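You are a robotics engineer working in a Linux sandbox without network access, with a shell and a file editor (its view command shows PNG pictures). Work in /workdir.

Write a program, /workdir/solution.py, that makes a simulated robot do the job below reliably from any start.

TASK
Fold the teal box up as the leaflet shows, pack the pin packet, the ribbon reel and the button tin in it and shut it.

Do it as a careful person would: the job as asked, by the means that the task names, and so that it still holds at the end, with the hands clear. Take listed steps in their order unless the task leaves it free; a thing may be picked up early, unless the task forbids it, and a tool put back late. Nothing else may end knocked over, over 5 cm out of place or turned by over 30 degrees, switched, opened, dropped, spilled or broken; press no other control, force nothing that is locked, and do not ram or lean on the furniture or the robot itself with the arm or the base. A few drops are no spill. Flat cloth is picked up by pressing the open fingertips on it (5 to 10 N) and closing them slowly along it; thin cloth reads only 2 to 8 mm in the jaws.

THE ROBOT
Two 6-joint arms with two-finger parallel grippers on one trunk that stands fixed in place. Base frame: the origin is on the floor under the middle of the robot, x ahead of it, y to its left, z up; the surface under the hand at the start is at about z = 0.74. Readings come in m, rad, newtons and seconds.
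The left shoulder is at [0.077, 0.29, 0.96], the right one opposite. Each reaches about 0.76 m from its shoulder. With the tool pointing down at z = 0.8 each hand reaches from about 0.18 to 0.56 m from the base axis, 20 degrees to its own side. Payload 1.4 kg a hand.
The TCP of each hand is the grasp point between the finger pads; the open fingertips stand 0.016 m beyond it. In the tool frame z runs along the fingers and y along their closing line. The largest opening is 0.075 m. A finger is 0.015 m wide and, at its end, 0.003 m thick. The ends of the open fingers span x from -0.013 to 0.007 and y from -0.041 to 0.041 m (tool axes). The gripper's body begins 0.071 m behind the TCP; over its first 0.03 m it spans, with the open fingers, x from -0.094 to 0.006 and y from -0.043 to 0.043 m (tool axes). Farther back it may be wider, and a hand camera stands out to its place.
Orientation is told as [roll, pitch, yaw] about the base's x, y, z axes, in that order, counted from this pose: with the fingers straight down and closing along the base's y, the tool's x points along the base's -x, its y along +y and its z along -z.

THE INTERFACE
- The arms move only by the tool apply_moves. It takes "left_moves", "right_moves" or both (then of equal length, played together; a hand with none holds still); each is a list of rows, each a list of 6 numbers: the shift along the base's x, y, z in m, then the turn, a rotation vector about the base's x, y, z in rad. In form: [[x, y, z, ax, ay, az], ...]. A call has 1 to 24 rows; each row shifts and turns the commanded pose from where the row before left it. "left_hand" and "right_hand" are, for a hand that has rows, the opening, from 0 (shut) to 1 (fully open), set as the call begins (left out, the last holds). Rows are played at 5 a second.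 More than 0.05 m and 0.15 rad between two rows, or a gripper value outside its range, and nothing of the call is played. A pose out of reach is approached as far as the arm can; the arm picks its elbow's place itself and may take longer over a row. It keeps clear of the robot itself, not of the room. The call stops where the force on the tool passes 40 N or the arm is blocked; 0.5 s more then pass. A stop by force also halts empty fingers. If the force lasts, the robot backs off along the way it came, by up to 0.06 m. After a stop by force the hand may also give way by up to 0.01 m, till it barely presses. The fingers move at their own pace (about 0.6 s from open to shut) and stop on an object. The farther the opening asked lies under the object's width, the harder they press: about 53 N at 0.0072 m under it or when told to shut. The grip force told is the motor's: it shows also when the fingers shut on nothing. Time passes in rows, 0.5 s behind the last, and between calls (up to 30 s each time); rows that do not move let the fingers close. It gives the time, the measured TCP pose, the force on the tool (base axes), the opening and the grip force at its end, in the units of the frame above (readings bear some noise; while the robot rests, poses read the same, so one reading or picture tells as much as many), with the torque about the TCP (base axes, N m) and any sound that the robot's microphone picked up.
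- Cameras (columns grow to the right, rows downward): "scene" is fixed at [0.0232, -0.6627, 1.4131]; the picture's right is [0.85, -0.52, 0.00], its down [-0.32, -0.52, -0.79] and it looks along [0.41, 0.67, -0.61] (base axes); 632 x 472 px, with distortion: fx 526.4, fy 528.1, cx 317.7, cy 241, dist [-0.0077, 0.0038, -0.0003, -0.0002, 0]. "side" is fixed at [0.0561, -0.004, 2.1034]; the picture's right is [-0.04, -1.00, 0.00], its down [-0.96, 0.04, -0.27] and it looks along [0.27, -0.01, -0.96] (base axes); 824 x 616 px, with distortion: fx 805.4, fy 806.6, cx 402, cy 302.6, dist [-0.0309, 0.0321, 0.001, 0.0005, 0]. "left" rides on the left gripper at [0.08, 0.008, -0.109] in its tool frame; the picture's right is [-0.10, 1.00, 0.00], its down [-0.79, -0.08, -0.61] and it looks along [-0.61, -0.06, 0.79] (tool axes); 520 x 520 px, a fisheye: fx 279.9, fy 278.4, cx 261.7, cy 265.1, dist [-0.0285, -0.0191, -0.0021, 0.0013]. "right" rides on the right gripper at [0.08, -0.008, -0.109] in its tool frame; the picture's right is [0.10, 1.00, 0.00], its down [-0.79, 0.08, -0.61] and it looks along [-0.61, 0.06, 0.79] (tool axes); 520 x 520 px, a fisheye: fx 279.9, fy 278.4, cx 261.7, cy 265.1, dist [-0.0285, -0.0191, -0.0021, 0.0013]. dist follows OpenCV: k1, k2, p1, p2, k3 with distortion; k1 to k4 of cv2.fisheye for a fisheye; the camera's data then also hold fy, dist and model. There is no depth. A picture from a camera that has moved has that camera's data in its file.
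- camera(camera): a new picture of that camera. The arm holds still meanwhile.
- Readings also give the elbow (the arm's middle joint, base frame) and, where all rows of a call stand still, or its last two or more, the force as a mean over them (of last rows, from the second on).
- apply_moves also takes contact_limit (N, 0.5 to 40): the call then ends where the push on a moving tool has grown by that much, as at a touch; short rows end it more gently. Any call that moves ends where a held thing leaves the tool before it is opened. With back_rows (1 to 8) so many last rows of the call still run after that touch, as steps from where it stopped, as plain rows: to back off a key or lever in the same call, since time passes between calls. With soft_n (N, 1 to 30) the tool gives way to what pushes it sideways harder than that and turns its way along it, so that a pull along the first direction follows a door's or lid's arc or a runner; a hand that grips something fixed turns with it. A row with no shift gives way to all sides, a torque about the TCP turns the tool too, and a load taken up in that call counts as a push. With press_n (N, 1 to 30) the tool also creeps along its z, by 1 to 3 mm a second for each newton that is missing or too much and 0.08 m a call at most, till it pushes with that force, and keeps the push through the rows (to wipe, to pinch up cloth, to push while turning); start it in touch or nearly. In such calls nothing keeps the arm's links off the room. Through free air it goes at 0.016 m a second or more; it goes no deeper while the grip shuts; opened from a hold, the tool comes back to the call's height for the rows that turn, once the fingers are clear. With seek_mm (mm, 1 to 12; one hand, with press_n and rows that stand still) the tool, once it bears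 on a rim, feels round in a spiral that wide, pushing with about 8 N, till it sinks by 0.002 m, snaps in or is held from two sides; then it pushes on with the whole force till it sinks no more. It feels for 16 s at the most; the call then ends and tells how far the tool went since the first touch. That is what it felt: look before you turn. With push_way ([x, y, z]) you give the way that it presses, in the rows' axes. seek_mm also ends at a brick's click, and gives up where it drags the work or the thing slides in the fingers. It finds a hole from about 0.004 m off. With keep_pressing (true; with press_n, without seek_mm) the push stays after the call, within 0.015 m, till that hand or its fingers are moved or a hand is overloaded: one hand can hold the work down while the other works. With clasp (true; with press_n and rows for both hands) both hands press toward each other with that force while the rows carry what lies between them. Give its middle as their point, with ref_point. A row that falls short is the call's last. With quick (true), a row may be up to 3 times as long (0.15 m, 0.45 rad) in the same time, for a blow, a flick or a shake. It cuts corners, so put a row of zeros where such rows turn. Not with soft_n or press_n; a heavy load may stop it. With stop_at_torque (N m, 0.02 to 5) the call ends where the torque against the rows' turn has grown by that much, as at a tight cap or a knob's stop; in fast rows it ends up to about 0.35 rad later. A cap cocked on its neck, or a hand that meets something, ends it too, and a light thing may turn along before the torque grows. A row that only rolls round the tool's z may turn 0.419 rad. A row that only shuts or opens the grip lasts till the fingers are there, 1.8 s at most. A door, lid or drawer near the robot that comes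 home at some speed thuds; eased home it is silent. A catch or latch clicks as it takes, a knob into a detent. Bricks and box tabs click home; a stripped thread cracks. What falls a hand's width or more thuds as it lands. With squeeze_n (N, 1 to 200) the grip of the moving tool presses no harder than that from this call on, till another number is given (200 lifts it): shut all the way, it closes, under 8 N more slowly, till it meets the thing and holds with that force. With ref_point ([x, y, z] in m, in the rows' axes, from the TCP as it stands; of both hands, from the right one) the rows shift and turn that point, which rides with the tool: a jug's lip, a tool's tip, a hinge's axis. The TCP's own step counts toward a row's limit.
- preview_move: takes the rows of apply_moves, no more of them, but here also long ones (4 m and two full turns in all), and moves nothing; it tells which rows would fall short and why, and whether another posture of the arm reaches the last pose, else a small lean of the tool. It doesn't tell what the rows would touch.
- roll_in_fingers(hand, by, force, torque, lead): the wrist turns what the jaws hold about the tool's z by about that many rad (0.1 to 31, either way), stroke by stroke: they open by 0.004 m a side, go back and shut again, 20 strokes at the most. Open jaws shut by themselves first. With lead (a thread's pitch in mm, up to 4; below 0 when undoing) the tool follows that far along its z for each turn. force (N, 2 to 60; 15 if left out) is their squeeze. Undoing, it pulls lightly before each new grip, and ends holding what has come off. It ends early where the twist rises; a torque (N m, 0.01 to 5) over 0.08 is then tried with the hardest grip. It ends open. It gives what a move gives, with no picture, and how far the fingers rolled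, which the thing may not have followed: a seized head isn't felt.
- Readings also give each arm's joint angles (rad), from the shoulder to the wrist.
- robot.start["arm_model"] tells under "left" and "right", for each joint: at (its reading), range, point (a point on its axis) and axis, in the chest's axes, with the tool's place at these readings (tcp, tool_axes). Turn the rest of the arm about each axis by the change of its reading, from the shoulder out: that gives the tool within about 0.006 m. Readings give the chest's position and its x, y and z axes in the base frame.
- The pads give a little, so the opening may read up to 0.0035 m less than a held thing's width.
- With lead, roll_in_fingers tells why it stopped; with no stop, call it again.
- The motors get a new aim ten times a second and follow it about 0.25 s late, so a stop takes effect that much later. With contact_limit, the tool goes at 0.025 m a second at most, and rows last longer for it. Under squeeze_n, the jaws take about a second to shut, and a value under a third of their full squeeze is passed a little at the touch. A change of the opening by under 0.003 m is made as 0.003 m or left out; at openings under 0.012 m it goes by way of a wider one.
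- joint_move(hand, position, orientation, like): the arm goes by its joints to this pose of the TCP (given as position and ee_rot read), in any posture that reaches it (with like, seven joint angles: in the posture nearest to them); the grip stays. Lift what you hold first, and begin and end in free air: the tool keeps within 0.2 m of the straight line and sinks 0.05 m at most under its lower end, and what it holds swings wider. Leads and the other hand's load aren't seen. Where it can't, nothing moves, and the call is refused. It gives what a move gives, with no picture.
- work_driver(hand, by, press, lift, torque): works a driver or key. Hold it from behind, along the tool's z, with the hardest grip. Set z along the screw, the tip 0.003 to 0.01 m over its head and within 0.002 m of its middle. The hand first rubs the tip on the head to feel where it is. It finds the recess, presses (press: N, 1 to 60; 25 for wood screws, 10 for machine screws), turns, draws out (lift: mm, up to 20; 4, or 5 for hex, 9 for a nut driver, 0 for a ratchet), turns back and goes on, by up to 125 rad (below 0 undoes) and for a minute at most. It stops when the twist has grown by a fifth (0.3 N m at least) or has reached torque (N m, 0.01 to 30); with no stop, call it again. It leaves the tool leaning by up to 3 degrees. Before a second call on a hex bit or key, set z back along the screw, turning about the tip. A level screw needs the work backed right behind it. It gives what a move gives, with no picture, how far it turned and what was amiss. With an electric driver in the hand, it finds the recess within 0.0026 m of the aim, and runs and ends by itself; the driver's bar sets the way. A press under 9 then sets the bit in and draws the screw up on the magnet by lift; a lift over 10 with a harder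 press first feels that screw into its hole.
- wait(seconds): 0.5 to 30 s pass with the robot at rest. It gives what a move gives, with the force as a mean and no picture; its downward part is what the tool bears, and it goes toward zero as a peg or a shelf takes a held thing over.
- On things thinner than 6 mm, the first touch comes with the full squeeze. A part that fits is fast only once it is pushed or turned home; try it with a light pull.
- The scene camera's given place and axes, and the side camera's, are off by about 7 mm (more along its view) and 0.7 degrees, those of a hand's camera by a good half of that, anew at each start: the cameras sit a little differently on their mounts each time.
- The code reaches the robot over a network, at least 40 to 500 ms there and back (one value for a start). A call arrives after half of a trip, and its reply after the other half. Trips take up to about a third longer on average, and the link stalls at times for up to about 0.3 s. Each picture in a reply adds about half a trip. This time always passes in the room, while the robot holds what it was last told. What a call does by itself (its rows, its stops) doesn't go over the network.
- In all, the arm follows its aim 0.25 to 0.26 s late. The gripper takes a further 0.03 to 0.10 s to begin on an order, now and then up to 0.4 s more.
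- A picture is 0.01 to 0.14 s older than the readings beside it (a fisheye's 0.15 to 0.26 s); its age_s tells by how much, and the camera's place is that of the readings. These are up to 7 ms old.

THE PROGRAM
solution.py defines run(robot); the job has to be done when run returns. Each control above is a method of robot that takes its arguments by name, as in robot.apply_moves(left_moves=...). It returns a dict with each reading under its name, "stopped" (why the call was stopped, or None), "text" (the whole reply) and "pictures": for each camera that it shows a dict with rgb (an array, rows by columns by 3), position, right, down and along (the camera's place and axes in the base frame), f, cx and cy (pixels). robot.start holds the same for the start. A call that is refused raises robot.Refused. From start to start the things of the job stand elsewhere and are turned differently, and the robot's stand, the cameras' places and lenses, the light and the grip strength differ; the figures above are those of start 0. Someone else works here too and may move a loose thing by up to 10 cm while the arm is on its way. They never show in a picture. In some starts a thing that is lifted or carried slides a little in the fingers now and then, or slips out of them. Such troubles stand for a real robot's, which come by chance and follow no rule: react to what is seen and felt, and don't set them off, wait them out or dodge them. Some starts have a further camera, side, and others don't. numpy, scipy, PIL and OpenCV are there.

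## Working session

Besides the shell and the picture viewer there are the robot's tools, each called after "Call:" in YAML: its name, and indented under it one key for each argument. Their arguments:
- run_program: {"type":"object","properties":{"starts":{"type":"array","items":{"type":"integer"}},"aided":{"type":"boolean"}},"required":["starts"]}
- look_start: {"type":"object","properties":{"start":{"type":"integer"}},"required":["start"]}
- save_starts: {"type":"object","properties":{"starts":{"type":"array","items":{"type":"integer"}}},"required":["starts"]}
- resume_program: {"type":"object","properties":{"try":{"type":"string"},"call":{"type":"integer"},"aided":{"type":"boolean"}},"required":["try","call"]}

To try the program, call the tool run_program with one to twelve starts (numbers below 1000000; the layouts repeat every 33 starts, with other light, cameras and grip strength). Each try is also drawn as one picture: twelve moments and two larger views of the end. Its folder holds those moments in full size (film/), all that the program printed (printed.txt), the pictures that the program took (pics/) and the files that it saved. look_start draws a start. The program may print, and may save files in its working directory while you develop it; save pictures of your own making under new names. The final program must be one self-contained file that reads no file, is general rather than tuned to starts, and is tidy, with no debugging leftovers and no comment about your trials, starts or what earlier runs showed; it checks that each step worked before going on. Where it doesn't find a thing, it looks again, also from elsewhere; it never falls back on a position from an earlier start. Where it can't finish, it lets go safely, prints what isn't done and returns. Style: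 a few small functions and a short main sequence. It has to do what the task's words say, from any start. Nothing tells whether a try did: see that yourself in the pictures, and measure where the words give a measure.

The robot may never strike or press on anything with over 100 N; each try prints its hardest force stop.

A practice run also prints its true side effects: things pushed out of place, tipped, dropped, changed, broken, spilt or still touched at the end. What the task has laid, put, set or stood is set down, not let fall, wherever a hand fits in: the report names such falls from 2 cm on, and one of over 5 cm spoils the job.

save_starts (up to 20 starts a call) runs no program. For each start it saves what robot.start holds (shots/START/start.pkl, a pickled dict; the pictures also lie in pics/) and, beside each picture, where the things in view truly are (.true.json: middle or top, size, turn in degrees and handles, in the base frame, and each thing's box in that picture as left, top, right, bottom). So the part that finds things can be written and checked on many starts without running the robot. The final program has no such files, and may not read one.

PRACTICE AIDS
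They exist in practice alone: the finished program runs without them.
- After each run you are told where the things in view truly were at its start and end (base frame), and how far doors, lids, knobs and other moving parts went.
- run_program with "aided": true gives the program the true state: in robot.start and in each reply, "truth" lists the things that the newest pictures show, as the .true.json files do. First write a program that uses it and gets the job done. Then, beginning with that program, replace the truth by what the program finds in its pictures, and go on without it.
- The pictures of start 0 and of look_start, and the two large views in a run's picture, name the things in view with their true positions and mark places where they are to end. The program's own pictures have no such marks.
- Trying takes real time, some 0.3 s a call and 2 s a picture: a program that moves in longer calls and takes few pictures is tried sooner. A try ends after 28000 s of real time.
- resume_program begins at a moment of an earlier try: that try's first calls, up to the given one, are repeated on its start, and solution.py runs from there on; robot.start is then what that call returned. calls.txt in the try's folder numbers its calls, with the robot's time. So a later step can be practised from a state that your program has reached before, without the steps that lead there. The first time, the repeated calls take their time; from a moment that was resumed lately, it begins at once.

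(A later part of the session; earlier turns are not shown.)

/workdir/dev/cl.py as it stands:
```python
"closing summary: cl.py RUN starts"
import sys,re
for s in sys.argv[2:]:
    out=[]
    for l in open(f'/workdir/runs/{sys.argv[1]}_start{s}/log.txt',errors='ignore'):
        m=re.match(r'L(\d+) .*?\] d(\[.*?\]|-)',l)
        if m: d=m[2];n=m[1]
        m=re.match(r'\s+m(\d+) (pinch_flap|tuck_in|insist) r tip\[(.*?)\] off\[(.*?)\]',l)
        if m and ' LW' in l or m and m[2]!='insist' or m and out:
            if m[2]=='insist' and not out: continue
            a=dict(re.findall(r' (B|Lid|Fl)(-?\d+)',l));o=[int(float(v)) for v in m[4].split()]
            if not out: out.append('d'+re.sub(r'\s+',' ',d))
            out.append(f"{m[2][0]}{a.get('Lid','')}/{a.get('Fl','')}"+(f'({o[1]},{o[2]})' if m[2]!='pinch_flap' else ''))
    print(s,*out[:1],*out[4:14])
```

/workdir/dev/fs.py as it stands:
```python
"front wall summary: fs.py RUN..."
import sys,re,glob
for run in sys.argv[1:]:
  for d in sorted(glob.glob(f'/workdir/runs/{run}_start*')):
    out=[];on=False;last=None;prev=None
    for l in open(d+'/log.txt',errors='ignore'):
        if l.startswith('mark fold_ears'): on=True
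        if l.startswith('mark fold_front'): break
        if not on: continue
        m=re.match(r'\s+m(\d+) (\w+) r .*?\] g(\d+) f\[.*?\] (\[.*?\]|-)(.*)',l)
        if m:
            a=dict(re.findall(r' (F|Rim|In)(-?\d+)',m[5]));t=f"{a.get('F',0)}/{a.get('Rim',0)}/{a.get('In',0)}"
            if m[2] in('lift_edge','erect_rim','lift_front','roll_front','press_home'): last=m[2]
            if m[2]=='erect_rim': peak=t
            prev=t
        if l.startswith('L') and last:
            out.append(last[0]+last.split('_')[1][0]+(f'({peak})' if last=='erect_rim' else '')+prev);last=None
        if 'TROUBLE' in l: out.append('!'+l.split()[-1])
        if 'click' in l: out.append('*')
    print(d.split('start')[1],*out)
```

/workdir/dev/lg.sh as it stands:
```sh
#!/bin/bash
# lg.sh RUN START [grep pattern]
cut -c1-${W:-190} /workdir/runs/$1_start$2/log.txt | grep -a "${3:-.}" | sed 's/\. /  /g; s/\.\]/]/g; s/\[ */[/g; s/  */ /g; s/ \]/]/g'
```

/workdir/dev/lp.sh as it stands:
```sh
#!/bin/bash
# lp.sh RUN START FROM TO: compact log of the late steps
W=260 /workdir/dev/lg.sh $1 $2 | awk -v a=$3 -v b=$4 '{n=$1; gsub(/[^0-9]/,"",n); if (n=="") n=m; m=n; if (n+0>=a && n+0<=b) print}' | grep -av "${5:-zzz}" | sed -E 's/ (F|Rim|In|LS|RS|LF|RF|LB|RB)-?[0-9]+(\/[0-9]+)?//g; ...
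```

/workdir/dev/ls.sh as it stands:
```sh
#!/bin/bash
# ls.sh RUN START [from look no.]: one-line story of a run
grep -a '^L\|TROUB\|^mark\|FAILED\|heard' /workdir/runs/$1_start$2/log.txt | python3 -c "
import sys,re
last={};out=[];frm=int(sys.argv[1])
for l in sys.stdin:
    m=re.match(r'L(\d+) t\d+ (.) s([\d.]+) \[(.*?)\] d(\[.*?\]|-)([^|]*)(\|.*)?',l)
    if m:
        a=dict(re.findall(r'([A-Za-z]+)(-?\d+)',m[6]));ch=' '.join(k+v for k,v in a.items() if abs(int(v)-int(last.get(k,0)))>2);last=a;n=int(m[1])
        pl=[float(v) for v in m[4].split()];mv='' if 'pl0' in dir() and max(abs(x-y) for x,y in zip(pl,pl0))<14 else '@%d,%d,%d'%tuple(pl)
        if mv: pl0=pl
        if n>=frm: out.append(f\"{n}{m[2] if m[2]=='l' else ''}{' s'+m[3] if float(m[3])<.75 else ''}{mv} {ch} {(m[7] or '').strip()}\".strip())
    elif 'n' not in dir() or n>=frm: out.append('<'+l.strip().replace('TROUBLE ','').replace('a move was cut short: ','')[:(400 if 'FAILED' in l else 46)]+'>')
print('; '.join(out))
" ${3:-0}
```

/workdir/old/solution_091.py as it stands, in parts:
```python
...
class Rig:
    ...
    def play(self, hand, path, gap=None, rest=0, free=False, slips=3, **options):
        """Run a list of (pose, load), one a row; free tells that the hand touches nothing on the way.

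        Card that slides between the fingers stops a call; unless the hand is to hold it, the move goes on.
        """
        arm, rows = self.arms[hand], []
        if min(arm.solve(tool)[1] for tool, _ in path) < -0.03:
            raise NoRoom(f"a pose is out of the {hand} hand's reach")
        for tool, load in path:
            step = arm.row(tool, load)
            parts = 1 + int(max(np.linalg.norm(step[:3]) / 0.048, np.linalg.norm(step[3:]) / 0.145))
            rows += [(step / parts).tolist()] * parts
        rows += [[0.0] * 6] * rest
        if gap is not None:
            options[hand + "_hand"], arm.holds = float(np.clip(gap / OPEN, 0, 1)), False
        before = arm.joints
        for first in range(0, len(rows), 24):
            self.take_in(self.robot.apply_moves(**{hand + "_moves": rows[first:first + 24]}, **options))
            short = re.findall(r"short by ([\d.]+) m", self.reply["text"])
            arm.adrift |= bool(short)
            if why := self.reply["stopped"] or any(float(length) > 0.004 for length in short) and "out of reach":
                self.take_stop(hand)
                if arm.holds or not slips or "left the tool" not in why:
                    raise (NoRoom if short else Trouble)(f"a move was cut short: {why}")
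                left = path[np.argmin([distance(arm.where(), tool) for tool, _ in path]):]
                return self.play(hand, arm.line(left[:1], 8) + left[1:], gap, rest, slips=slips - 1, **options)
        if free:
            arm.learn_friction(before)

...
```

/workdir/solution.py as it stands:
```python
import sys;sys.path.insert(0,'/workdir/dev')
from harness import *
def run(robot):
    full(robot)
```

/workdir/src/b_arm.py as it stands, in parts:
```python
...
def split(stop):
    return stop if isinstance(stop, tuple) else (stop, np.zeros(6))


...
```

```bash
cd /workdir && cp old/solution_091.py solution.py; python3 dev/fs.py 092; python3 dev/cl.py 092 229 227 237 238 239 240 241 242; for s in 227 237 240 241; do echo "== $s"; grep -a 'TROUBLE\|^mark' runs/092_start$s/log.txt | sed 's/ *TROUBLE //; s/a move was cut short: //; s/: call.*//' | cut -c1-42 | tr '\n' ';'; echo; done; for s in 229 227 237 238 239 240 241 242; do echo -n "$s: $(grep -a '^L' runs/092_start$s/log.txt | grep -ao ' Fl-\?[0-9]*' | uniq | head -5| tr -d '\n');"; done
```

```text
227 le0/0/12 le0/2/22 le0/4/26 le0/4/32 er(0/85/45)0/47/36 lf11/38/30 lf8/45/34 !reach lf8/48/35 !fingers !fingers !fingers !fingers !fingers !fingers !reach !fingers !fingers !fingers lf21/48/35 lf31/48/35 rf89/70/105 ph52/48/61 ph52/48/61 ph52/48/61 !catch rf53/48/63 rf90/76/102 * ph89/82/97
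229 le0/4/11 le0/5/19 !edge !should !edge lf3/54/31 lf12/54/31 lf21/54/31 lf40/54/30 * rf89/82/97
237 le0/0/17 le0/0/25 le0/0/33 !edge er(0/94/50)0/62/40 lf18/55/33 lf15/48/31 lf9/50/33 lf9/62/39 lf14/62/40 lf8/62/40 lf8/62/40 !one lf8/62/40 lf23/62/37 !in lf42/62/37 rf52/60/54 * rf89/83/96
238 le0/0/16 le0/0/28 le0/0/32 er(0/79/51)0/44/38 lf17/49/34 lf40/49/34 rf52/49/62 rf90/76/102 * ph89/83/96
239 le0/0/16 le0/2/27 !edge er(0/67/61)0/36/36 lf13/49/29 lf24/50/29 lf42/49/29 rf90/78/101 * ph89/89/90
240 le0/2/11 le0/3/19 le0/5/23 !edge er(0/76/50)0/42/34 lf12/49/32 lf22/49/32 lf40/49/32 !one rf52/49/34 * rf89/80/99
241 le0/2/13 le0/2/23 le0/4/29 !edge !edge er(0/83/45)0/50/38 lf19/50/38 lf34/50/37 lf41/50/37 * rf89/82/98
242 le0/0/10 le0/0/21 le0/0/27 !edge er(0/58/68)0/31/40 lf10/47/31 lf18/47/32 lf26/47/32 lf39/47/32 rf90/78/101 * ph89/83/96
229 d[ 0.5 -6.2 -2.3] p20/108 p22/118 p22/118 t83/97(-10,-5) i86/91(-6,-4) i86/90(-3,-4) i86/90(0,-3) i86/90(0,0) t94/86(-2,-8) t95/84(-5,1)
227 d[-19.3 -18.2 -4.2] p22/110 p25/115 p25/115 t83/96(-11,-8) i85/92(-7,-7) i85/90(-2,-6) i85/90(0,-3) i85/90(3,0) t93/87(1,-12) t95/84(-6,1)
237 d[7.3 2.3 1.3] p22/111 p27/115 p27/115 t87/95(-9,-4) i88/92(-5,-3) i88/90(0,-7) i88/90(1,-5) i88/90(2,-2) t94/86(1,-4) t95/84(-4,-5)
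238 d[ 5.5 2.2 -0.1] p22/112 p25/116 p25/116 t84/93(-10,-3) i86/91(-6,-4) i86/90(-1,-5) i86/90(0,-4) i86/90(3,-1) t93/87(1,-6) t95/84(-3,-3)
239 d[14.5 13.5 2.2] p25/111 p28/115 p28/115 t79/97(-11,7) i85/91(-7,-1) i87/90(-2,-6) i88/90(1,-7) i88/90(2,-3) t93/87(0,-4) t95/84(-4,-7)
240 d[-1.5 0.4 -1.6] p20/111 p21/119 p21/119 t84/113(-7,-4) i86/104(-5,-4) i87/90(-2,-4) i87/90(-2,-2) i87/90(2,0) t94/86(0,-5) t95/84(-3,-3)
241 d[9.4 7.4 1.1] p24/110 p29/115 p29/115 t86/92(-10,-1) i87/90(-6,-2) i88/90(0,-6) i88/90(3,-5) i88/90(3,-3) t94/87(2,-4) t95/84(-3,-5)
242 d[-11.7 -11.2 -2.3] p19/107 p20/119 p20/119 t83/111(-9,-6) i85/97(-5,-5) i86/90(-1,-4) i86/90(1,-2) i86/90(4,0) t94/86(2,-10) t95/84(-3,2)
== 227
mark survey;mark fold_sides;mark fold_ears;out of reach;the wall is not between the fingers;the wall is not between the fingers;the wall is not between the fingers;the wall is not between the fingers;the wall is not between the fingers;the wall is not between the fingers;the box could not be brought into reach;the wall is not between the fingers;the wall is not between the fingers;the wall is not between the fingers;the front wall's tabs do not catch;mark fold_front;mark fold_lid;mark pack;mark shut;
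== 237
mark survey;mark fold_sides;mark fold_ears;the outer finger has missed the edge;stopped in row 2 (right hand): the force o;the front wall does not stay rolled in;mark fold_front;mark fold_lid;mark pack;mark shut;
== 240
mark survey;stopped in row 2 (right hand): the force o;the right side does not stay folded;mark fold_sides;mark fold_ears;the outer finger has missed the edge;stopped in row 3 (left hand): the arm was ;mark fold_front;mark fold_lid;mark pack;mark shut;
== 241
mark survey;mark fold_sides;mark fold_ears;the outer finger has missed the edge;the outer finger has missed the edge;mark fold_front;stopped in row 2 (right hand): the force o;mark fold_lid;mark pack;mark shut;
229:  Fl29 Fl66 Fl72 Fl71 Fl70;227:  Fl28 Fl58 Fl73 Fl72 Fl73;237:  Fl25 Fl50 Fl70 Fl69 Fl68;238:  Fl25 Fl64 Fl72 Fl71 Fl72;239:  Fl27 Fl63 Fl73 Fl70 Fl71;240:  Fl29 Fl62 Fl70 Fl69 Fl54;241:  Fl28 Fl56 Fl70 Fl68 Fl69;242:  Fl28 Fl54 Fl72 Fl70 Fl69;
```

```bash
cd /workdir && dev/ls.sh 092 227 200 | cut -c1-2600; echo; dev/ls.sh 092 237 200 | cut -c1-1500; echo; dev/ls.sh 092 240 0 | cut -c1-1300
```

```text
205 In7 | In7/12; 217 Rim8 | In8/22 Rim8/2 LF95/91; 230 Rim2 In24; 243 Rim13 In15 | In15/32 Rim13/4; 257 F12 Rim9 In62 | In62/36 Rim9/47 F12/0; 263 F4 Rim37 In44 | In44/36 F4/0 Rim37/47; 272@376,-367,-17 F-2 Rim52 In62 | In62/30 Rim52/38 F-2/11; 284@367,-396,-16 F22 | In60/34 Rim53/45 F22/8 RS80/84; <out of reach>; 295l Rim41 In49 | In49/34 Rim41/45 F22/8; 301l  | In51/34; 308 F8 Rim37 In44 | In44/34 Rim37/45; 320 F11 LF91 RS79 | In42/35 Rim37/48; 330  | In43/35 Rim38/48; <the wall is not between the fingers>; 337  | In43/35 F11/8 Rim37/48 RS79/83; 342  | In43/35 F11/8 Rim38/48; <the wall is not between the fingers>; 349  | In42/35 F12/8 Rim37/48 RS79/83; 354  | In43/35 F11/8 Rim38/48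; <the wall is not between the fingers>; 361  | In43/35 Rim38/48 RS79/83; 366  | F11/8 In43/35 Rim38/48; <the wall is not between the fingers>; 373  | In43/35 F12/8 Rim38/48 RS79/83; 378  | F12/8 In42/35 Rim38/48; <the wall is not between the fingers>; 385@388,-408,-9  | In42/35 F13/8 Rim37/48; 390 s0.64  | F13/8 In41/35 Rim37/48; <the wall is not between the fingers>; 397@402,-415,-4  | In41/35 F13/8 Rim37/48; <the box could not be brought into reach>; 402  | F13/8 In42/35 Rim37/48; <the wall is not between the fingers>; 409@421,-424,1  | In41/35 F13/8 Rim37/48; 414  | In42/35 F12/8 Rim38/48; <the wall is not between the fingers>; 421@456,-437,8  | In42/35 F12/8 Rim37/48; 426  | F13/8 In42/35 Rim38/48; <the wall is not between the fingers>; 433@478,-439,11  | F13/8 In42/35 Rim38/48; 437  | F13/8 In41/35 Rim37/48; 444@378,-349,-16  | F12/8 In41/35 Rim37/48; 451l  | In41/35; 456  | In42/35 Rim38/48; 466 F23 | In42/35 Rim39/48; 476 F33 | In44/35 Rim38/48; 479  | In43/35 Rim38/48; 501 F90 Rim80 In98 LS89 RS90 | Rim80/70 In98/105; 504  | Rim80/70 In98/104; 511 F56 Rim49 In58 LS85 RS86 | F56/52; 515; 522; <the front wall's tabs do not catch>; 535l; 540; 563; 590 F90 Rim80 In98 LS89 RS91 | Rim80/76 In98/102; 595  | Rim80/76 In98/102; <[599] heard: click, click>; 601; <mark fold_front: call 601 t1132>; 609; 617@398,-165,-180; 623l; 627; 640 LW6 | LW6/15; 651 LW34; 659 LW65; 670 s0.74 LW99; 675; 685 RW22 | RW22/26; 695 RW43; 706 RW96; 709; 719 Fl28; 727 Fl58; 738 Fl73; 740; 749 B18 LW92; 752; 758 B46 Lid3; <mark fold_lid: call 758 t1447>; 780; 787; 804l s0.69; 812l; 830l; 836l LW95; <mark pack: call 836 t1602>; 839l; 843; 846 B91 Lid18 Fl73; 869 B87 Lid100 Fl87 | Lid100/95; <mark shut: call 869 t1665>

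209 s0.68 In23 | In23/33; <the outer finger has missed the edge>; 222 s0.74 Rim3 In39; 237 s0.71 Rim47 In52 | In52/40 Rim47/62 F4/0; 247@395,-388,-13 F22 Rim39 In46 LS87 LF84 | In46/33 Rim39/55 F22/18; 257l  | In46/33 Rim39/55; 264  | In46/33 Rim39/55; 276 F16 Rim36 In42 LF94 | In42/31 Rim36/48; 288 F10 | In44/33 Rim38/50; 293 s0.70  | In45/33 Rim39/50; 305 Rim46 In52 LS81 | In52/39 Rim46/62 F12/9; 317 F16 LS84 | In53/40 Rim47/62; 329 F11 | In53/40 Rim47/62; 334  | In53/40 Rim47/62; 346  | In53/40 Rim46/62; 351  | In53/40 Rim47/62 F12/8; <stopped in row 2 (right hand): the force on th>; 366 F8 LS86 | In55/40 Rim48/62; 370  | In54/40 Rim48/62; 379 F27 Rim45 | In52/37 Rim45/62; <the front wall does not stay rolled in>; 393  | In53/37 Rim46/62; 400@380,-350,-17  | In53/37 Rim46/62; 405l  | In53/37 Rim46/62; 409  | In52/37 Rim45/62 F27/23; 419 F41 Rim49 In56 | In56/37 Rim49/62; 422  | In54/37 Rim48/62; 443 F53 Rim52 In61 | In61/54 Rim52/60 RF90/85 LF93/89; <[459] heard: click, click>; 463 F89 Rim81 In98 RS86 | LF93/90; <mark fold_front: call 463 t1147>; 470  | LF93/90; 478@398,-165,-179  | LF93/90; 485l  | LF93/90; 490 RB82 | LF93/90; 502 LW17 | LF93/90; 513 LW33 | LW33/37 LF93/90; 521 LW64 | LF93/90; 532 LW96 | LF93/90; 535  | LF93/90; 545 RW29 | LF93/90; 553 RW65 | LF93/90; 564 RW96 | LF93/90; 568  | LF93/90; 578 Fl25 | Fl25/31 LF93/90; 588 Fl50 | LF93/90; 599 Fl70 | LF93/90; 602 s0.71  | LF93/90; 611 B24 LW93 | LF93/90; 614  | LF93/90; 620 B48 Lid3 | LF93/90 Lid3/6; <mark fold

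7@431,-219,-97; 10; 13l@435,-238,-101; 15l; <mark survey: call 17 t41>; 22; 35 LS24; 47 LS40; 55 LS61; 62@371,-389,-24; 70l; 77; 90 RS11 | RS11/6; 101; 112@351,-390,-29; 123 RS21; <stopped in row 2 (right hand): the force on th>; 130; 145@332,-380,-34 RS29; 153 RS58; <the right side does not stay folded>; 166; 173@366,-385,-25; 180l RS55; 187; 200 RS83; 205; 216 LS86 LB-8 | LF0/-9; <mark fold_sides: call 216 t451>; 219; 229@387,-403,-18 LF-10 RB79; 234 RS79; 244 LB88; 253l; 256; 266 RF93; 270 s0.64; 280 LF93; <mark fold_ears: call 280 t632>; 284 s0.69; 295 s0.69 Rim6 In7 | In7/11 Rim6/2; 306 Rim2 In12 | In12/19; 318 Rim9 | In11/23 Rim9/5; <the outer finger has missed the edge>; 331 s0.74 Rim14 In17 | In17/29 Rim14/8; 344 Rim35 In42 | In42/34 Rim35/42; 353 s0.65 F20 Rim32 | In40/32 Rim32/49 F20/12; 362 F25 Rim37 | In41/32 Rim37/49; 372 F42 | In43/32 Rim37/49; 375  | In42/32 Rim37/49; <stopped in row 3 (left hand): the arm was bloc>; 391 F51 In53 | In53/34 Rim36/49; 402  | In52/34 Rim35/49; 409@371,-388,-24  | In51/34 Rim34/49; 414l  | In50/34 Rim33/49; 417 F54 | In50/34 Rim33/49; <[435] heard: click, click>; 439 F90 Rim80 In98 RS91 | RF93/90 LF95/90; <mark fold_front: call 439 t972>; 446  | LF95/90 RF93/90; 454@402,-171,-180  | LF95/90 RF93/90; 458l  | LF95/90 RF93/90; 463  | LF95
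```

```bash
cd /workdir && F='s/ (LB|RB|LW|RW|B|Lid|Fl)-?[0-9]+//g'; C=150 dev/lp.sh 092 227 263 345 | sed -E "$F" | cut -c1-135 | head -64
```

```text
L263 t540 r s0.91 [380 -358 -16] d[-30.6 -14.4 -3] |
 m264 stroke r [-14 -99 15] [2 -2 2] g75 f[2 -0 -1] [411 -344 -13]
 m265 stroke r [-18 -99 0] [-2 -1 0] g75 f[0 -0 4] [411 -344 -13]
 m266 close_in r [-18 -99 -1] [-2 -1 -3] g75 f[1 -2 15] [411 -344 -13]
 m267 close_in r [-18 -92 -2] [-2 -2 -3] g62 f[1 -4 19] [411 -344 -13]
 m268 lift_front r [-20 -83 8] [-4 -2 -7] g52 f[-1 -7 23] [411 -344 -13]
[269] stops so far: 1, the hardest at 40 N
[269] stopped (right hand): the force on the tool passed its limit at 40 N (the readings are from after the stop); the commanded pose i
 m270 stroke r [-21 -168 43] [-5 -55 37] g75 f[0 1 -1] [406 -353 -13]
 m271 stroke r [-13 -170 109] [3 -57 47] g75 f[-1 1 0] [406 -353 -13]
L272 t557 r s0.81 [376 -367 -17] d[-30.4 -14 -3.6] |
 m273 stroke r [-12 -153 67] [4 -58 54] g75 f[1 1 -0] [406 -353 -13]
 m277 stroke r [-23 -133 35] [-7 -37 35] g75 f[-0 1 0] [406 -353 -13]
 m278 close_in r [-19 -131 31] [-3 -35 30] g75 f[1 -1 1] [406 -353 -13]
 m279 close_in r [-21 -119 21] [-5 -31 19] g54 f[1 -0 1] [406 -353 -13]
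 m280 lift_front r [-36 -121 13] [-20 -7 -3] g47 f[-1 -3 5] [402 -357 -14]
 m282 stroke r [-21 -185 38] [-5 -47 32] g75 f[-1 -0 -0] [399 -382 -12]
 m283 stroke r [-9 -186 106] [7 -47 45] g75 f[0 0 -2] [399 -382 -12]
L284 t588 r s0.84 [367 -396 -16] d[-32.1 -14.1 -3.8] |
[291] left hand out of reach, approached as far as the arm can: row 2 (row 2: the arm is stretched; short by 0.043 m and 0.122 rad)
 TROUBLE a move was cut short: out of reach
 m292 let_go l [73 226 147] [-15 6 -61] g75 f[2 -0 -2] [399 -382 -12]
 m293 let_go l [75 225 201] [-6 1 -32] g75 f[-0 -1 -0] [399 -382 -12]
 m294 let_go l [62 233 251] [-6 0 -27] g75 f[-1 1 0] [399 -382 -12]
L295 t611 l s0.87 [375 -390 -15] d[-24.4 -8.3 -3.5] |
L301 t620 l s0.94 [372 -393 -16] d[-26.8 -11.4 -3.8] |
 m302 step l [7 276 3] [-4 4 -4] g75 f[-4 2 15] [399 -383 -12]
L308 t632 r s0.91 [367 -395 -16] d[-32 -11.9 -4.2] |
 m309 stroke r [-20 -127 41] [-4 -31 27] g75 f[-0 -0 -1] [399 -383 -12]
 m313 stroke r [-40 -107 7] [-24 -11 6] g75 f[2 0 1] [397 -383 -13]
 m314 close_in r [-30 -108 17] [-14 -13 15] g75 f[-0 0 0] [397 -383 -13]
 m315 close_in r [-22 -97 7] [-6 -9 5] g53 f[2 -4 0] [397 -383 -13]
 m316 lift_front r [-27 -103 9] [-11 -11 -6] g43 f[4 1 21] [397 -383 -13]
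 m318 stroke r [-31 -142 13] [-15 -18 7] g75 f[-1 1 1] [397 -383 -13]
 m319 stroke r [-2 -150 101] [14 -26 39] g75 f[-0 0 -1] [397 -383 -13]
L320 t657 r s0.90 [366 -397 -16] d[-31.3 -13.6 -3.4] |
 m321 let_go l [12 279 7] [2 -1 4] g75 f[-0 2 7] [397 -383 -13]
 m322 let_go l [9 283 15] [-1 2 -13] g75 f[-0 -0 -1] [397 -382 -13]
 m323 let_go l [15 282 71] [5 1 -2] g75 f[0 -0 1] [397 -382 -13]
L330 t682 r s0.91 [364 -397 -16] d[-32.7 -15.2 -3.3] |
 m331 drag r [-120 -8 58] [-36 -8 34] g45 f[0 0 0] [397 -382 -13]
 m332 drag r [-118 -8 57] [-34 -8 34] g45 f[0 1 1] [397 -382 -13]
 m333 drag r [-118 -9 56] [-34 -9 33] g0 f[0 -0 1] [397 -382 -13]
 TROUBLE the wall is not between the fingers
 m334 let_go r [-117 -29 95] [1 -20 39] g75 f[-1 0 -0] [397 -382 -13]
 m335 let_go r [-101 -63 141] [12 -50 61] g75 f[-1 0 -1] [397 -382 -13]
 m336 let_go r [-102 -64 181] [10 -50 56] g75 f[-0 -0 0] [397 -382 -13]
L337 t690 r s0.93 [363 -398 -17] d[-34.2 -16.2 -3.6] |
L342 t702 r s0.94 [363 -398 -17] d[-33.8 -16.1 -3.5] |
 m343 drag r [-134 11 54] [-50 11 31] g45 f[-0 -0 1] [397 -382 -13]
 m344 drag r [-131 11 53] [-48 11 30] g45 f[-0 -0 0] [397 -382 -13]
 m345 drag r [-131 11 52] [-48 11 29] g0 f[-0 -0 1] [397 -382 -13]
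 TROUBLE the wall is not between the fingers
```

```bash
cd /workdir && F='s/ (LB|RB|LW|RW|B|Lid|Fl|LS|RS|LF|RF)-?[0-9]+//g'; C=150 dev/lp.sh 092 237 237 318 | sed -E "$F" | cut -c1-125 | grep -v ' stroke r ' | head -50
```

```text
L237 t618 r s0.71 [401 -362 -14] d[10.8 1.6 1] |
 m241 close_in r [-20 -95 2] [-4 1 1] g75 f[-1 1 16] [390 -364 -15]
 m242 close_in r [-20 -88 2] [-4 -0 0] g63 f[1 -4 22] [390 -364 -15]
 m243 lift_front r [-21 -81 16] [-5 -4 1] g54 f[-1 -6 27] [390 -364 -15]
[244] stops so far: 1, the hardest at 40 N
[244] stopped (right hand): the force on the tool passed its limit at 40 N (the readings are from after the stop); the comman
L247 t651 r s0.88 [395 -388 -13] d[11.2 0.9 0.9] |
L257 t678 l s0.94 [394 -387 -13] d[10.2 1.7 1.1] |
 m258 step l [7 274 4] [-3 2 -3] g75 f[-2 2 16] [384 -389 -14]
L264 t695 r s0.78 [395 -387 -13] d[11 2.3 1.1] |
 m270 close_in r [-39 -118 26] [-23 -27 25] g75 f[0 -0 0] [384 -389 -14]
 m271 close_in r [-30 -102 11] [-14 -18 9] g56 f[1 -1 -1] [384 -390 -14]
 m272 lift_front r [-38 -102 14] [-22 -5 2] g45 f[3 5 24] [384 -390 -14]
L276 t724 r s0.89 [396 -387 -13] d[8.5 3.9 1.3] |
 m282 close_in r [-33 -109 27] [-17 -15 25] g75 f[-1 0 -1] [387 -391 -14]
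 m283 close_in r [-20 -99 13] [-4 -13 11] g57 f[1 1 -1] [387 -391 -14]
 m284 lift_front r [-26 -111 14] [-10 -19 2] g44 f[4 2 22] [386 -391 -14]
L288 t757 r s0.89 [396 -387 -13] d[9.6 4.6 1.3] |
L293 t772 r s0.70 [395 -389 -13] d[9.4 3.3 1.2] |
 m299 close_in r [-24 -105 28] [-8 -10 27] g75 f[-0 -1 0] [386 -392 -14]
 m300 close_in r [-14 -93 18] [2 -6 17] g54 f[-0 -1 2] [386 -392 -14]
 m301 lift_front r [-35 -97 12] [-19 -10 -2] g45 f[3 6 30] [386 -392 -14]
L305 t799 r s0.90 [395 -389 -13] d[10.1 3 1.1] |
 m311 close_in r [-19 -101 28] [-3 -8 27] g74 f[0 1 0] [385 -392 -14]
 m312 close_in r [-12 -91 18] [4 -5 17] g55 f[0 -3 2] [385 -392 -14]
 m313 lift_front r [-30 -97 12] [-14 -12 -2] g45 f[6 7 33] [385 -392 -14]
L317 t831 r s0.90 [393 -389 -14] d[13.3 1.7 1.4] |
```

```bash
cd /workdir && grep -a 'stopped (\|stopped [a-hj-z]' runs/08*/log.txt runs/09*/log.txt | cut -c1-260; grep -a -h '^\[[0-9]*\]' runs/08[4-9]*/log.txt runs/09*/log.txt | sed -E 's/^\[[0-9]+\] //; s/[-0-9.]+/#/g; s/(left|right)/H/g' | cut -c1-110 | sort | uniq -c | sort -rn | head -30; sed -n 266,271p runs/092_start227/calls.txt; grep -a 'wait' runs/091_start229/calls.txt | head -30 | tr '\n' ';'
```

```text
runs/092_start227/log.txt:[269] stopped (right hand): the force on the tool passed its limit at 40 N (the readings are from after the stop); the commanded pose is now the measured one
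runs/092_start237/log.txt:[244] stopped (right hand): the force on the tool passed its limit at 40 N (the readings are from after the stop); the commanded pose is now the measured one
     40 heard: click, click
     29 stopped in row # (H hand): the held thing H the tool; the commanded pose is now the measured one
     25 H hand out of reach, approached as far as the arm can: row # (row #: the arm can't take that pose from this po
     11 stops so far: #, the hardest at # N
     10 stopped in row # (H hand): the force on the tool passed its limit at # N (the readings are from after the stop
      6 H hand out of reach, approached as far as the arm can: row # (row #: the arm would meet the other arm; short b
      3 stopped in row # (H hand): the arm was blocked (hand on something outside); the commanded pose is now the meas
      3 H hand out of reach, approached as far as the arm can: row # (row #: the arm would meet the robot's body; shor
      2 stopped (H hand): the force on the tool passed its limit at # N (the readings are from after the stop); the co
      1 stops so far: #
      1 H hand out of reach, approached as far as the arm can: row # (row #: the arm is stretched; short by # m and # 
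266 548.3 s apply_moves
267 549.9 s apply_moves
268 552.6 s apply_moves
269 554.0 s wait
270 555.8 s apply_moves
271 557.2 s apply_moves
117 233.9 s wait;131 268.4 s wait;142 299.2 s wait;154 328.3 s wait;166 364.1 s wait;178 400.4 s wait;254 533.1 s wait;263 554.4 s wait;272 575.6 s wait;678 1374.6 s wait;
```

```bash
cd /workdir && cat > dev/rf.py <<'E'
"rolls: rf.py RUN..."
import sys,re,glob
for run in sys.argv[1:]:
  for d in sorted(glob.glob(f'/workdir/runs/{run}_start*')):
    seq=[];dd=''
    for l in open(d+'/log.txt',errors='ignore'):
        if l.startswith('mark fold_front'): break
        m=re.match(r'\s+m(\d+) (roll_front|insist) r tip\[(.*?)\] off\[(.*?)\] g(\d+) f\[(.*?)\] (\[.*?\]|-)(.*)',l)
        if m:
            a=dict(re.findall(r' (F|Rim|In|LF|RF)(-?\d+)',m[8]));t=[int(float(v)) for v in m[3].split()]
            seq.append((m[2],t,int(m[5]),[int(a.get(k,0)) for k in('F','Rim','In')],[int(float(v)) for v in m[6].split()],m[1]))
        if 'click' in l and seq: seq.append('*')
        if l.startswith('L'):
            if seq:
                idx=[i for i,s in enumerate(seq) if s!='*' and s[0]=='insist']
                tail=seq[idx[-1]:] if idx else []
                ok=seq[-1][3][0]>80
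                print(d.split('start')[1],tail[0][5] if tail else '','OK' if ok else 'no',dd,*[s if s=='*' else f"{s[1][1]},{s[1][2]}g{s[2]}:{'/'.join(map(str,s[3]))}" for s in tail[:-1]][:5]);seq=[]
            m=re.match(r'L(\d+) .*?\] d\[(.*?)\]',l)
            if m: dd='d'+','.join(str(round(float(v))) for v in m[2].split())
E
python3 dev/rf.py 087 090 092 > view/rf.txt; grep ' no ' view/rf.txt; echo; grep ' OK ' view/rf.txt | head -22
```

```text
139 301 no d1,3,0 -65,27g21:91/80/68 -72,27g9:90/69/111 -79,27g9:90/70/110 -86,20g19:90/71/107 -88,3g19:90/70/108
143 349 no d-19,-7,-3 -64,27g21:90/91/55 -68,26g13:90/78/88 -75,25g13:89/79/87 -82,24g19:88/82/84 -81,17g20:88/82/84
145 271 no d2,-4,-1 -64,26g21:91/82/67 -70,26g8:90/69/111 -77,26g8:90/70/110 -85,20g19:90/71/108 -87,3g19:90/70/108
146 301 no d-9,-1,-1 -61,23g21:88/88/67 -63,23g12:90/72/100 -71,23g9:90/70/108 -78,22g20:90/70/108 -89,3g20:90/70/109
147 310 no d2,4,0 -64,26g22:91/85/64 -69,26g10:91/69/105 -77,26g9:90/70/110 -84,20g19:90/70/108 -88,4g19:90/70/109
147 333 no d3,3,0 -65,26g21:91/65/86 -72,25g9:90/68/112 -78,25g9:90/69/111 -86,20g19:90/70/108 -93,3g19:90/70/109
151 310 no d7,6,1 -63,26g20:91/83/69 -70,25g9:90/69/111 -75,25g9:90/70/110 -83,18g19:90/70/108 -84,5g19:90/70/108
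168 365 no d10,6,2 -66,26g20:91/84/67 -72,26g9:90/69/111 -78,26g9:90/70/110 -85,19g20:90/71/107 -89,3g19:90/70/108
168 390 no d11,6,2 -64,25g20:91/67/86 -71,24g8:90/69/111 -77,24g8:90/70/110 -86,18g20:90/70/108 -87,5g20:90/70/108
168 413 no d11,8,1 -65,23g20:91/67/89 -72,23g8:90/69/111 -77,23g8:90/70/110 -84,19g19:90/70/108 -93,4g19:90/70/108
171 326 no d10,1,1 -66,26g20:91/77/76 -71,26g9:90/68/112 -78,25g9:90/70/111 -85,23g20:90/71/107 -86,3g19:90/71/107
182 277 no d10,3,0 -65,26g20:91/95/57 -68,26g14:90/79/86 -74,26g13:89/79/87 -85,22g20:88/81/85 -83,11g20:88/81/85
227 555 no d-30,-14,-4 -63,22g20:91/64/90 -68,21g8:90/70/110 -75,21g8:90/70/110 -82,20g19:90/70/108 -84,6g19:90/70/108
237 435 no d10,3,1 -63,25g22:90/93/57 -68,25g12:90/73/97 -74,25g12:89/74/97 -78,24g20:89/75/96 -87,4g19:89/74/97
238 265 no d3,3,-1 -65,24g22:91/80/71 -72,24g9:90/68/112 -78,24g9:90/69/111 -87,17g19:90/70/108 -89,3g19:90/70/109

133 286 OK d4,-1,0 -64,24g21:91/83/69 -71,24g8:90/69/111 -77,24g8:90/70/111 -97,16g19:90/77/104 -99,4g19:90/78/102
137 283 OK d2,-3,0 -66,22g20:91/89/68 -72,21g8:90/70/110 -78,21g8:90/71/109 -95,14g19:90/79/102 *
139 324 OK d2,3,0 -66,25g22:91/64/85 -73,21g8:90/71/110 -79,22g9:90/71/109 -88,17g19:90/76/105 -90,4g19:90/78/102
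140 346 OK d19,8,3 -65,25g22:91/83/67 -72,25g8:90/68/112 -77,25g8:90/69/111 -85,22g19:90/72/108 *
141 304 OK d-6,1,-1 -65,24g20:91/92/61 -71,23g9:90/69/111 -78,24g8:90/70/110 -107,16g19:90/80/100 *
142 285 OK d11,4,1 -65,19g22:91/80/76 -72,19g9:90/70/110 -77,19g9:90/70/110 -88,17g19:90/74/106 -90,4g19:90/76/104
143 319 OK d-22,-2,0
143 373 OK d-18,-6,-2 -64,25g22:91/84/64 -70,24g11:91/71/101 -77,24g10:90/71/103 -83,21g20:89/73/100 -88,5g20:89/73/100
143 427 OK d-18,-7,-2 -64,24g21:91/77/75 -71,24g8:90/69/111 -78,23g8:90/70/110 * -96,15g19:90/83/98
145 296 OK d2,-1,-1 -64,25g21:91/66/86 -71,24g8:90/67/113 -77,24g8:90/67/113 -87,18g19:90/76/104 -94,3g19:90/79/102
146 322 OK d-8,2,-1 -63,23g20:90/71/84 -69,23g9:90/68/112 -76,23g9:90/69/111 -95,18g19:90/78/102 *
147 357 OK d4,3,0 -66,25g20:91/66/90 -72,24g9:90/67/113 -78,24g9:90/67/113 -96,15g19:90/77/103 -100,4g19:90/79/102
151 335 OK d7,8,1 -64,23g20:91/66/90 -70,23g9:90/70/110 -75,23g9:90/70/110 -86,17g19:90/76/104 -93,4g19:90/80/101
157 286 OK d-1,0,0 -65,24g20:91/86/67 -69,24g11:91/70/102 -78,24g9:90/72/108 -85,22g19:90/77/103 *
150 338 OK d-14,-7,-2 -62,24g21:90/87/66 -68,23g8:90/71/109 -75,23g8:90/72/108 -83,18g19:90/78/102 *
154 280 OK d5,5,0 -62,25g19:90/90/66 -66,24g9:90/71/109 -73,24g9:90/73/108 * -95,16g19:90/81/99
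168 449 OK d11,6,3 -67,22g20:91/66/92 -72,22g8:90/68/112 -79,22g8:90/69/111 -88,17g20:90/75/105 -91,3g20:90/78/102
169 331 OK d8,-1,0 -63,24g21:90/89/62 -69,24g9:90/70/111 -75,24g9:90/70/110 -84,18g19:90/77/103 *
171 304 OK d11,2,1
171 353 OK d11,4,1 -66,25g20:91/59/94 -71,25g8:90/64/116 -78,25g8:90/64/115 -90,20g20:90/74/107 -95,3g20:90/79/102
182 303 OK d11,5,0 -66,23g20:91/87/70 -72,23g9:90/72/109 -78,23g9:90/72/108 * -84,19g19:90/82/99
185 281 OK d3,4,0 -65,23g20:91/92/62 -71,23g9:90/72/109 -78,24g9:90/72/108 * -86,20g19:90/81/100
```

```bash
cd /workdir && sed -i 's|:{'"'"'/'"'"'.join(map(str,s\[3\]))}" for s in tail\[:-1\]\]\[:5\]|r{s[3][1]}f{s[4][1]},{s[4][2]}" for s in tail[1:-1]][:4]|' dev/rf.py && python3 dev/rf.py 087 090 092 > view/rf.txt; grep ' no ' view/rf.txt | head -12; echo; grep ' OK ' view/rf.txt | awk 'NF>5' | head -16; grep -a ' m36[3-9] \| m37[01] ' runs/090_start168/log.txt | cut -c1-120
```

```text
139 301 no d1,3,0 -72,27g9r69f-3,14 -79,27g9r70f7,11 -86,20g19r71f8,7 -88,3g19r70f8,11
143 349 no d-19,-7,-3 -68,26g13r78f-3,14 -75,25g13r79f7,11 -82,24g19r82f9,9 -81,17g20r82f11,15
145 271 no d2,-4,-1 -70,26g8r69f-2,13 -77,26g8r70f7,13 -85,20g19r71f8,6 -87,3g19r70f8,8
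146 301 no d-9,-1,-1 -63,23g12r72f-2,9 -71,23g9r70f8,8 -78,22g20r70f9,7 -89,3g20r70f8,10
147 310 no d2,4,0 -69,26g10r69f-4,15 -77,26g9r70f7,12 -84,20g19r70f8,7 -88,4g19r70f6,8
147 333 no d3,3,0 -72,25g9r68f-2,14 -78,25g9r69f8,13 -86,20g19r70f10,8 -93,3g19r70f6,7
151 310 no d7,6,1 -70,25g9r69f-3,15 -75,25g9r70f7,13 -83,18g19r70f8,6 -84,5g19r70f9,6
168 365 no d10,6,2 -72,26g9r69f-4,14 -78,26g9r70f6,15 -85,19g20r71f8,6 -89,3g19r70f6,6
168 390 no d11,6,2 -71,24g8r69f-3,12 -77,24g8r70f8,11 -86,18g20r70f9,5 -87,5g20r70f7,7
168 413 no d11,8,1 -72,23g8r69f-2,13 -77,23g8r70f9,10 -84,19g19r70f9,6 -93,4g19r70f6,6
171 326 no d10,1,1 -71,26g9r68f-2,11 -78,25g9r70f8,9 -85,23g20r71f10,7 -86,3g19r71f8,7
182 277 no d10,3,0 -68,26g14r79f-3,15 -74,26g13r79f6,12 -85,22g20r81f10,8 -83,11g20r81f11,12

133 286 OK d4,-1,0 -71,24g8r69f-2,13 -77,24g8r70f8,11 -97,16g19r77f6,2 -99,4g19r78f5,8
137 283 OK d2,-3,0 -72,21g8r70f-4,12 -78,21g8r71f6,11 -95,14g19r79f6,3 *
139 324 OK d2,3,0 -73,21g8r71f-2,10 -79,22g9r71f8,10 -88,17g19r76f9,6 -90,4g19r78f8,5
140 346 OK d19,8,3 -72,25g8r68f-3,12 -77,25g8r69f8,10 -85,22g19r72f9,7 *
141 304 OK d-6,1,-1 -71,23g9r69f-3,8 -78,24g8r70f8,9 -107,16g19r80f3,4 *
142 285 OK d11,4,1 -72,19g9r70f-2,11 -77,19g9r70f9,10 -88,17g19r74f8,4 -90,4g19r76f8,7
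143 373 OK d-18,-6,-2 -70,24g11r71f-4,13 -77,24g10r71f5,13 -83,21g20r73f9,7 -88,5g20r73f7,7
143 427 OK d-18,-7,-2 -71,24g8r69f-1,12 -78,23g8r70f6,11 * -96,15g19r83f7,3
145 296 OK d2,-1,-1 -71,24g8r67f-2,15 -77,24g8r67f9,12 -87,18g19r76f9,6 -94,3g19r79f7,9
146 322 OK d-8,2,-1 -69,23g9r68f-1,8 -76,23g9r69f9,9 -95,18g19r78f6,3 *
147 357 OK d4,3,0 -72,24g9r67f-2,13 -78,24g9r67f7,11 -96,15g19r77f6,4 -100,4g19r79f6,10
151 335 OK d7,8,1 -70,23g9r70f-2,15 -75,23g9r70f9,11 -86,17g19r76f9,5 -93,4g19r80f7,8
157 286 OK d-1,0,0 -69,24g11r70f-3,9 -78,24g9r72f8,9 -85,22g19r77f7,6 *
150 338 OK d-14,-7,-2 -68,23g8r71f-2,11 -75,23g8r72f9,10 -83,18g19r78f9,5 *
154 280 OK d5,5,0 -66,24g9r71f-2,11 -73,24g9r73f8,11 * -95,16g19r81f7,4
168 449 OK d11,6,3 -72,22g8r68f-1,10 -79,22g8r69f8,9 -88,17g20r75f9,4 -91,3g20r78f8,7
  m364 take_stop l tip[ -0. 277.   3.] off[-3.  0. -5.] g75 f[-0.  0. 10.] [ 355. -351.  -21.] F91 Rim84 In67 LS89 LF93 
  m365 play r tip[ -0. -66.  26.] off[-0. -1.  3.] g20 f[-0. -5.  6.] [ 355. -351.  -21.] F91 Rim84 In67 LS89 LF93 RS89 
  m365 insist r tip[ -0. -66.  26.] off[-0. -1.  3.] g20 f[-0. -5.  6.] [ 355. -351.  -21.] F91 Rim84 In67 LS89 LF93 RS8
  m366 roll_front r tip[  0. -72.  26.] off[0. 1. 7.] g9 f[ 1. -4. 14.] [ 356. -351.  -21.] F90 Rim69 In111 LS89 LF90 RS
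  m367 roll_front r tip[ -0. -78.  26.] off[-0. -5.  7.] g9 f[ 3.  6. 15.] [ 355. -351.  -21.] F90 Rim70 In110 LS89 LF90
  m368 roll_front r tip[ -1. -85.  19.] off[-1. -7.  0.] g20 f[-1.  8.  6.] [ 354. -353.  -21.] F90 Rim71 In107 LS89 LF9
  m369 roll_front r tip[ -5. -89.   3.] off[ -5. -11. -14.] g19 f[-0.  6.  6.] [ 351. -357.  -21.] F90 Rim70 In108 LS89 
  m370 roll_front r tip[ -5. -71.  17.] off[-5.  2. -3.] g30 f[-0. -3. -1.] [ 351. -357.  -21.] F87 Rim66 In84 LS88 LF89
  m371 roll_front r tip[ -5. -65.  20.] off[-5.  0. -2.] g75 f[ 0. -1. -1.] [ 351. -357.  -21.] F64 Rim49 In61 LS88 LF89
```

```bash
cd /workdir; cat src/[a-x]_*.py | cmp - solution.py && echo same; cmp solution.py old/solution_091.py && echo same091; wc -l src/*.py; ls runs | tail -5
```

```text
same
same091
  103 src/a_base.py
  292 src/b_arm.py
   78 src/c_cam.py
   96 src/d_box.py
  212 src/e_see.py
   60 src/f_goods.py
  194 src/g_job.py
  504 src/h_fold.py
  303 src/i_lid.py
   30 src/j_main.py
 1872 total
092_start238
092_start239
092_start240
092_start241
092_start242
```

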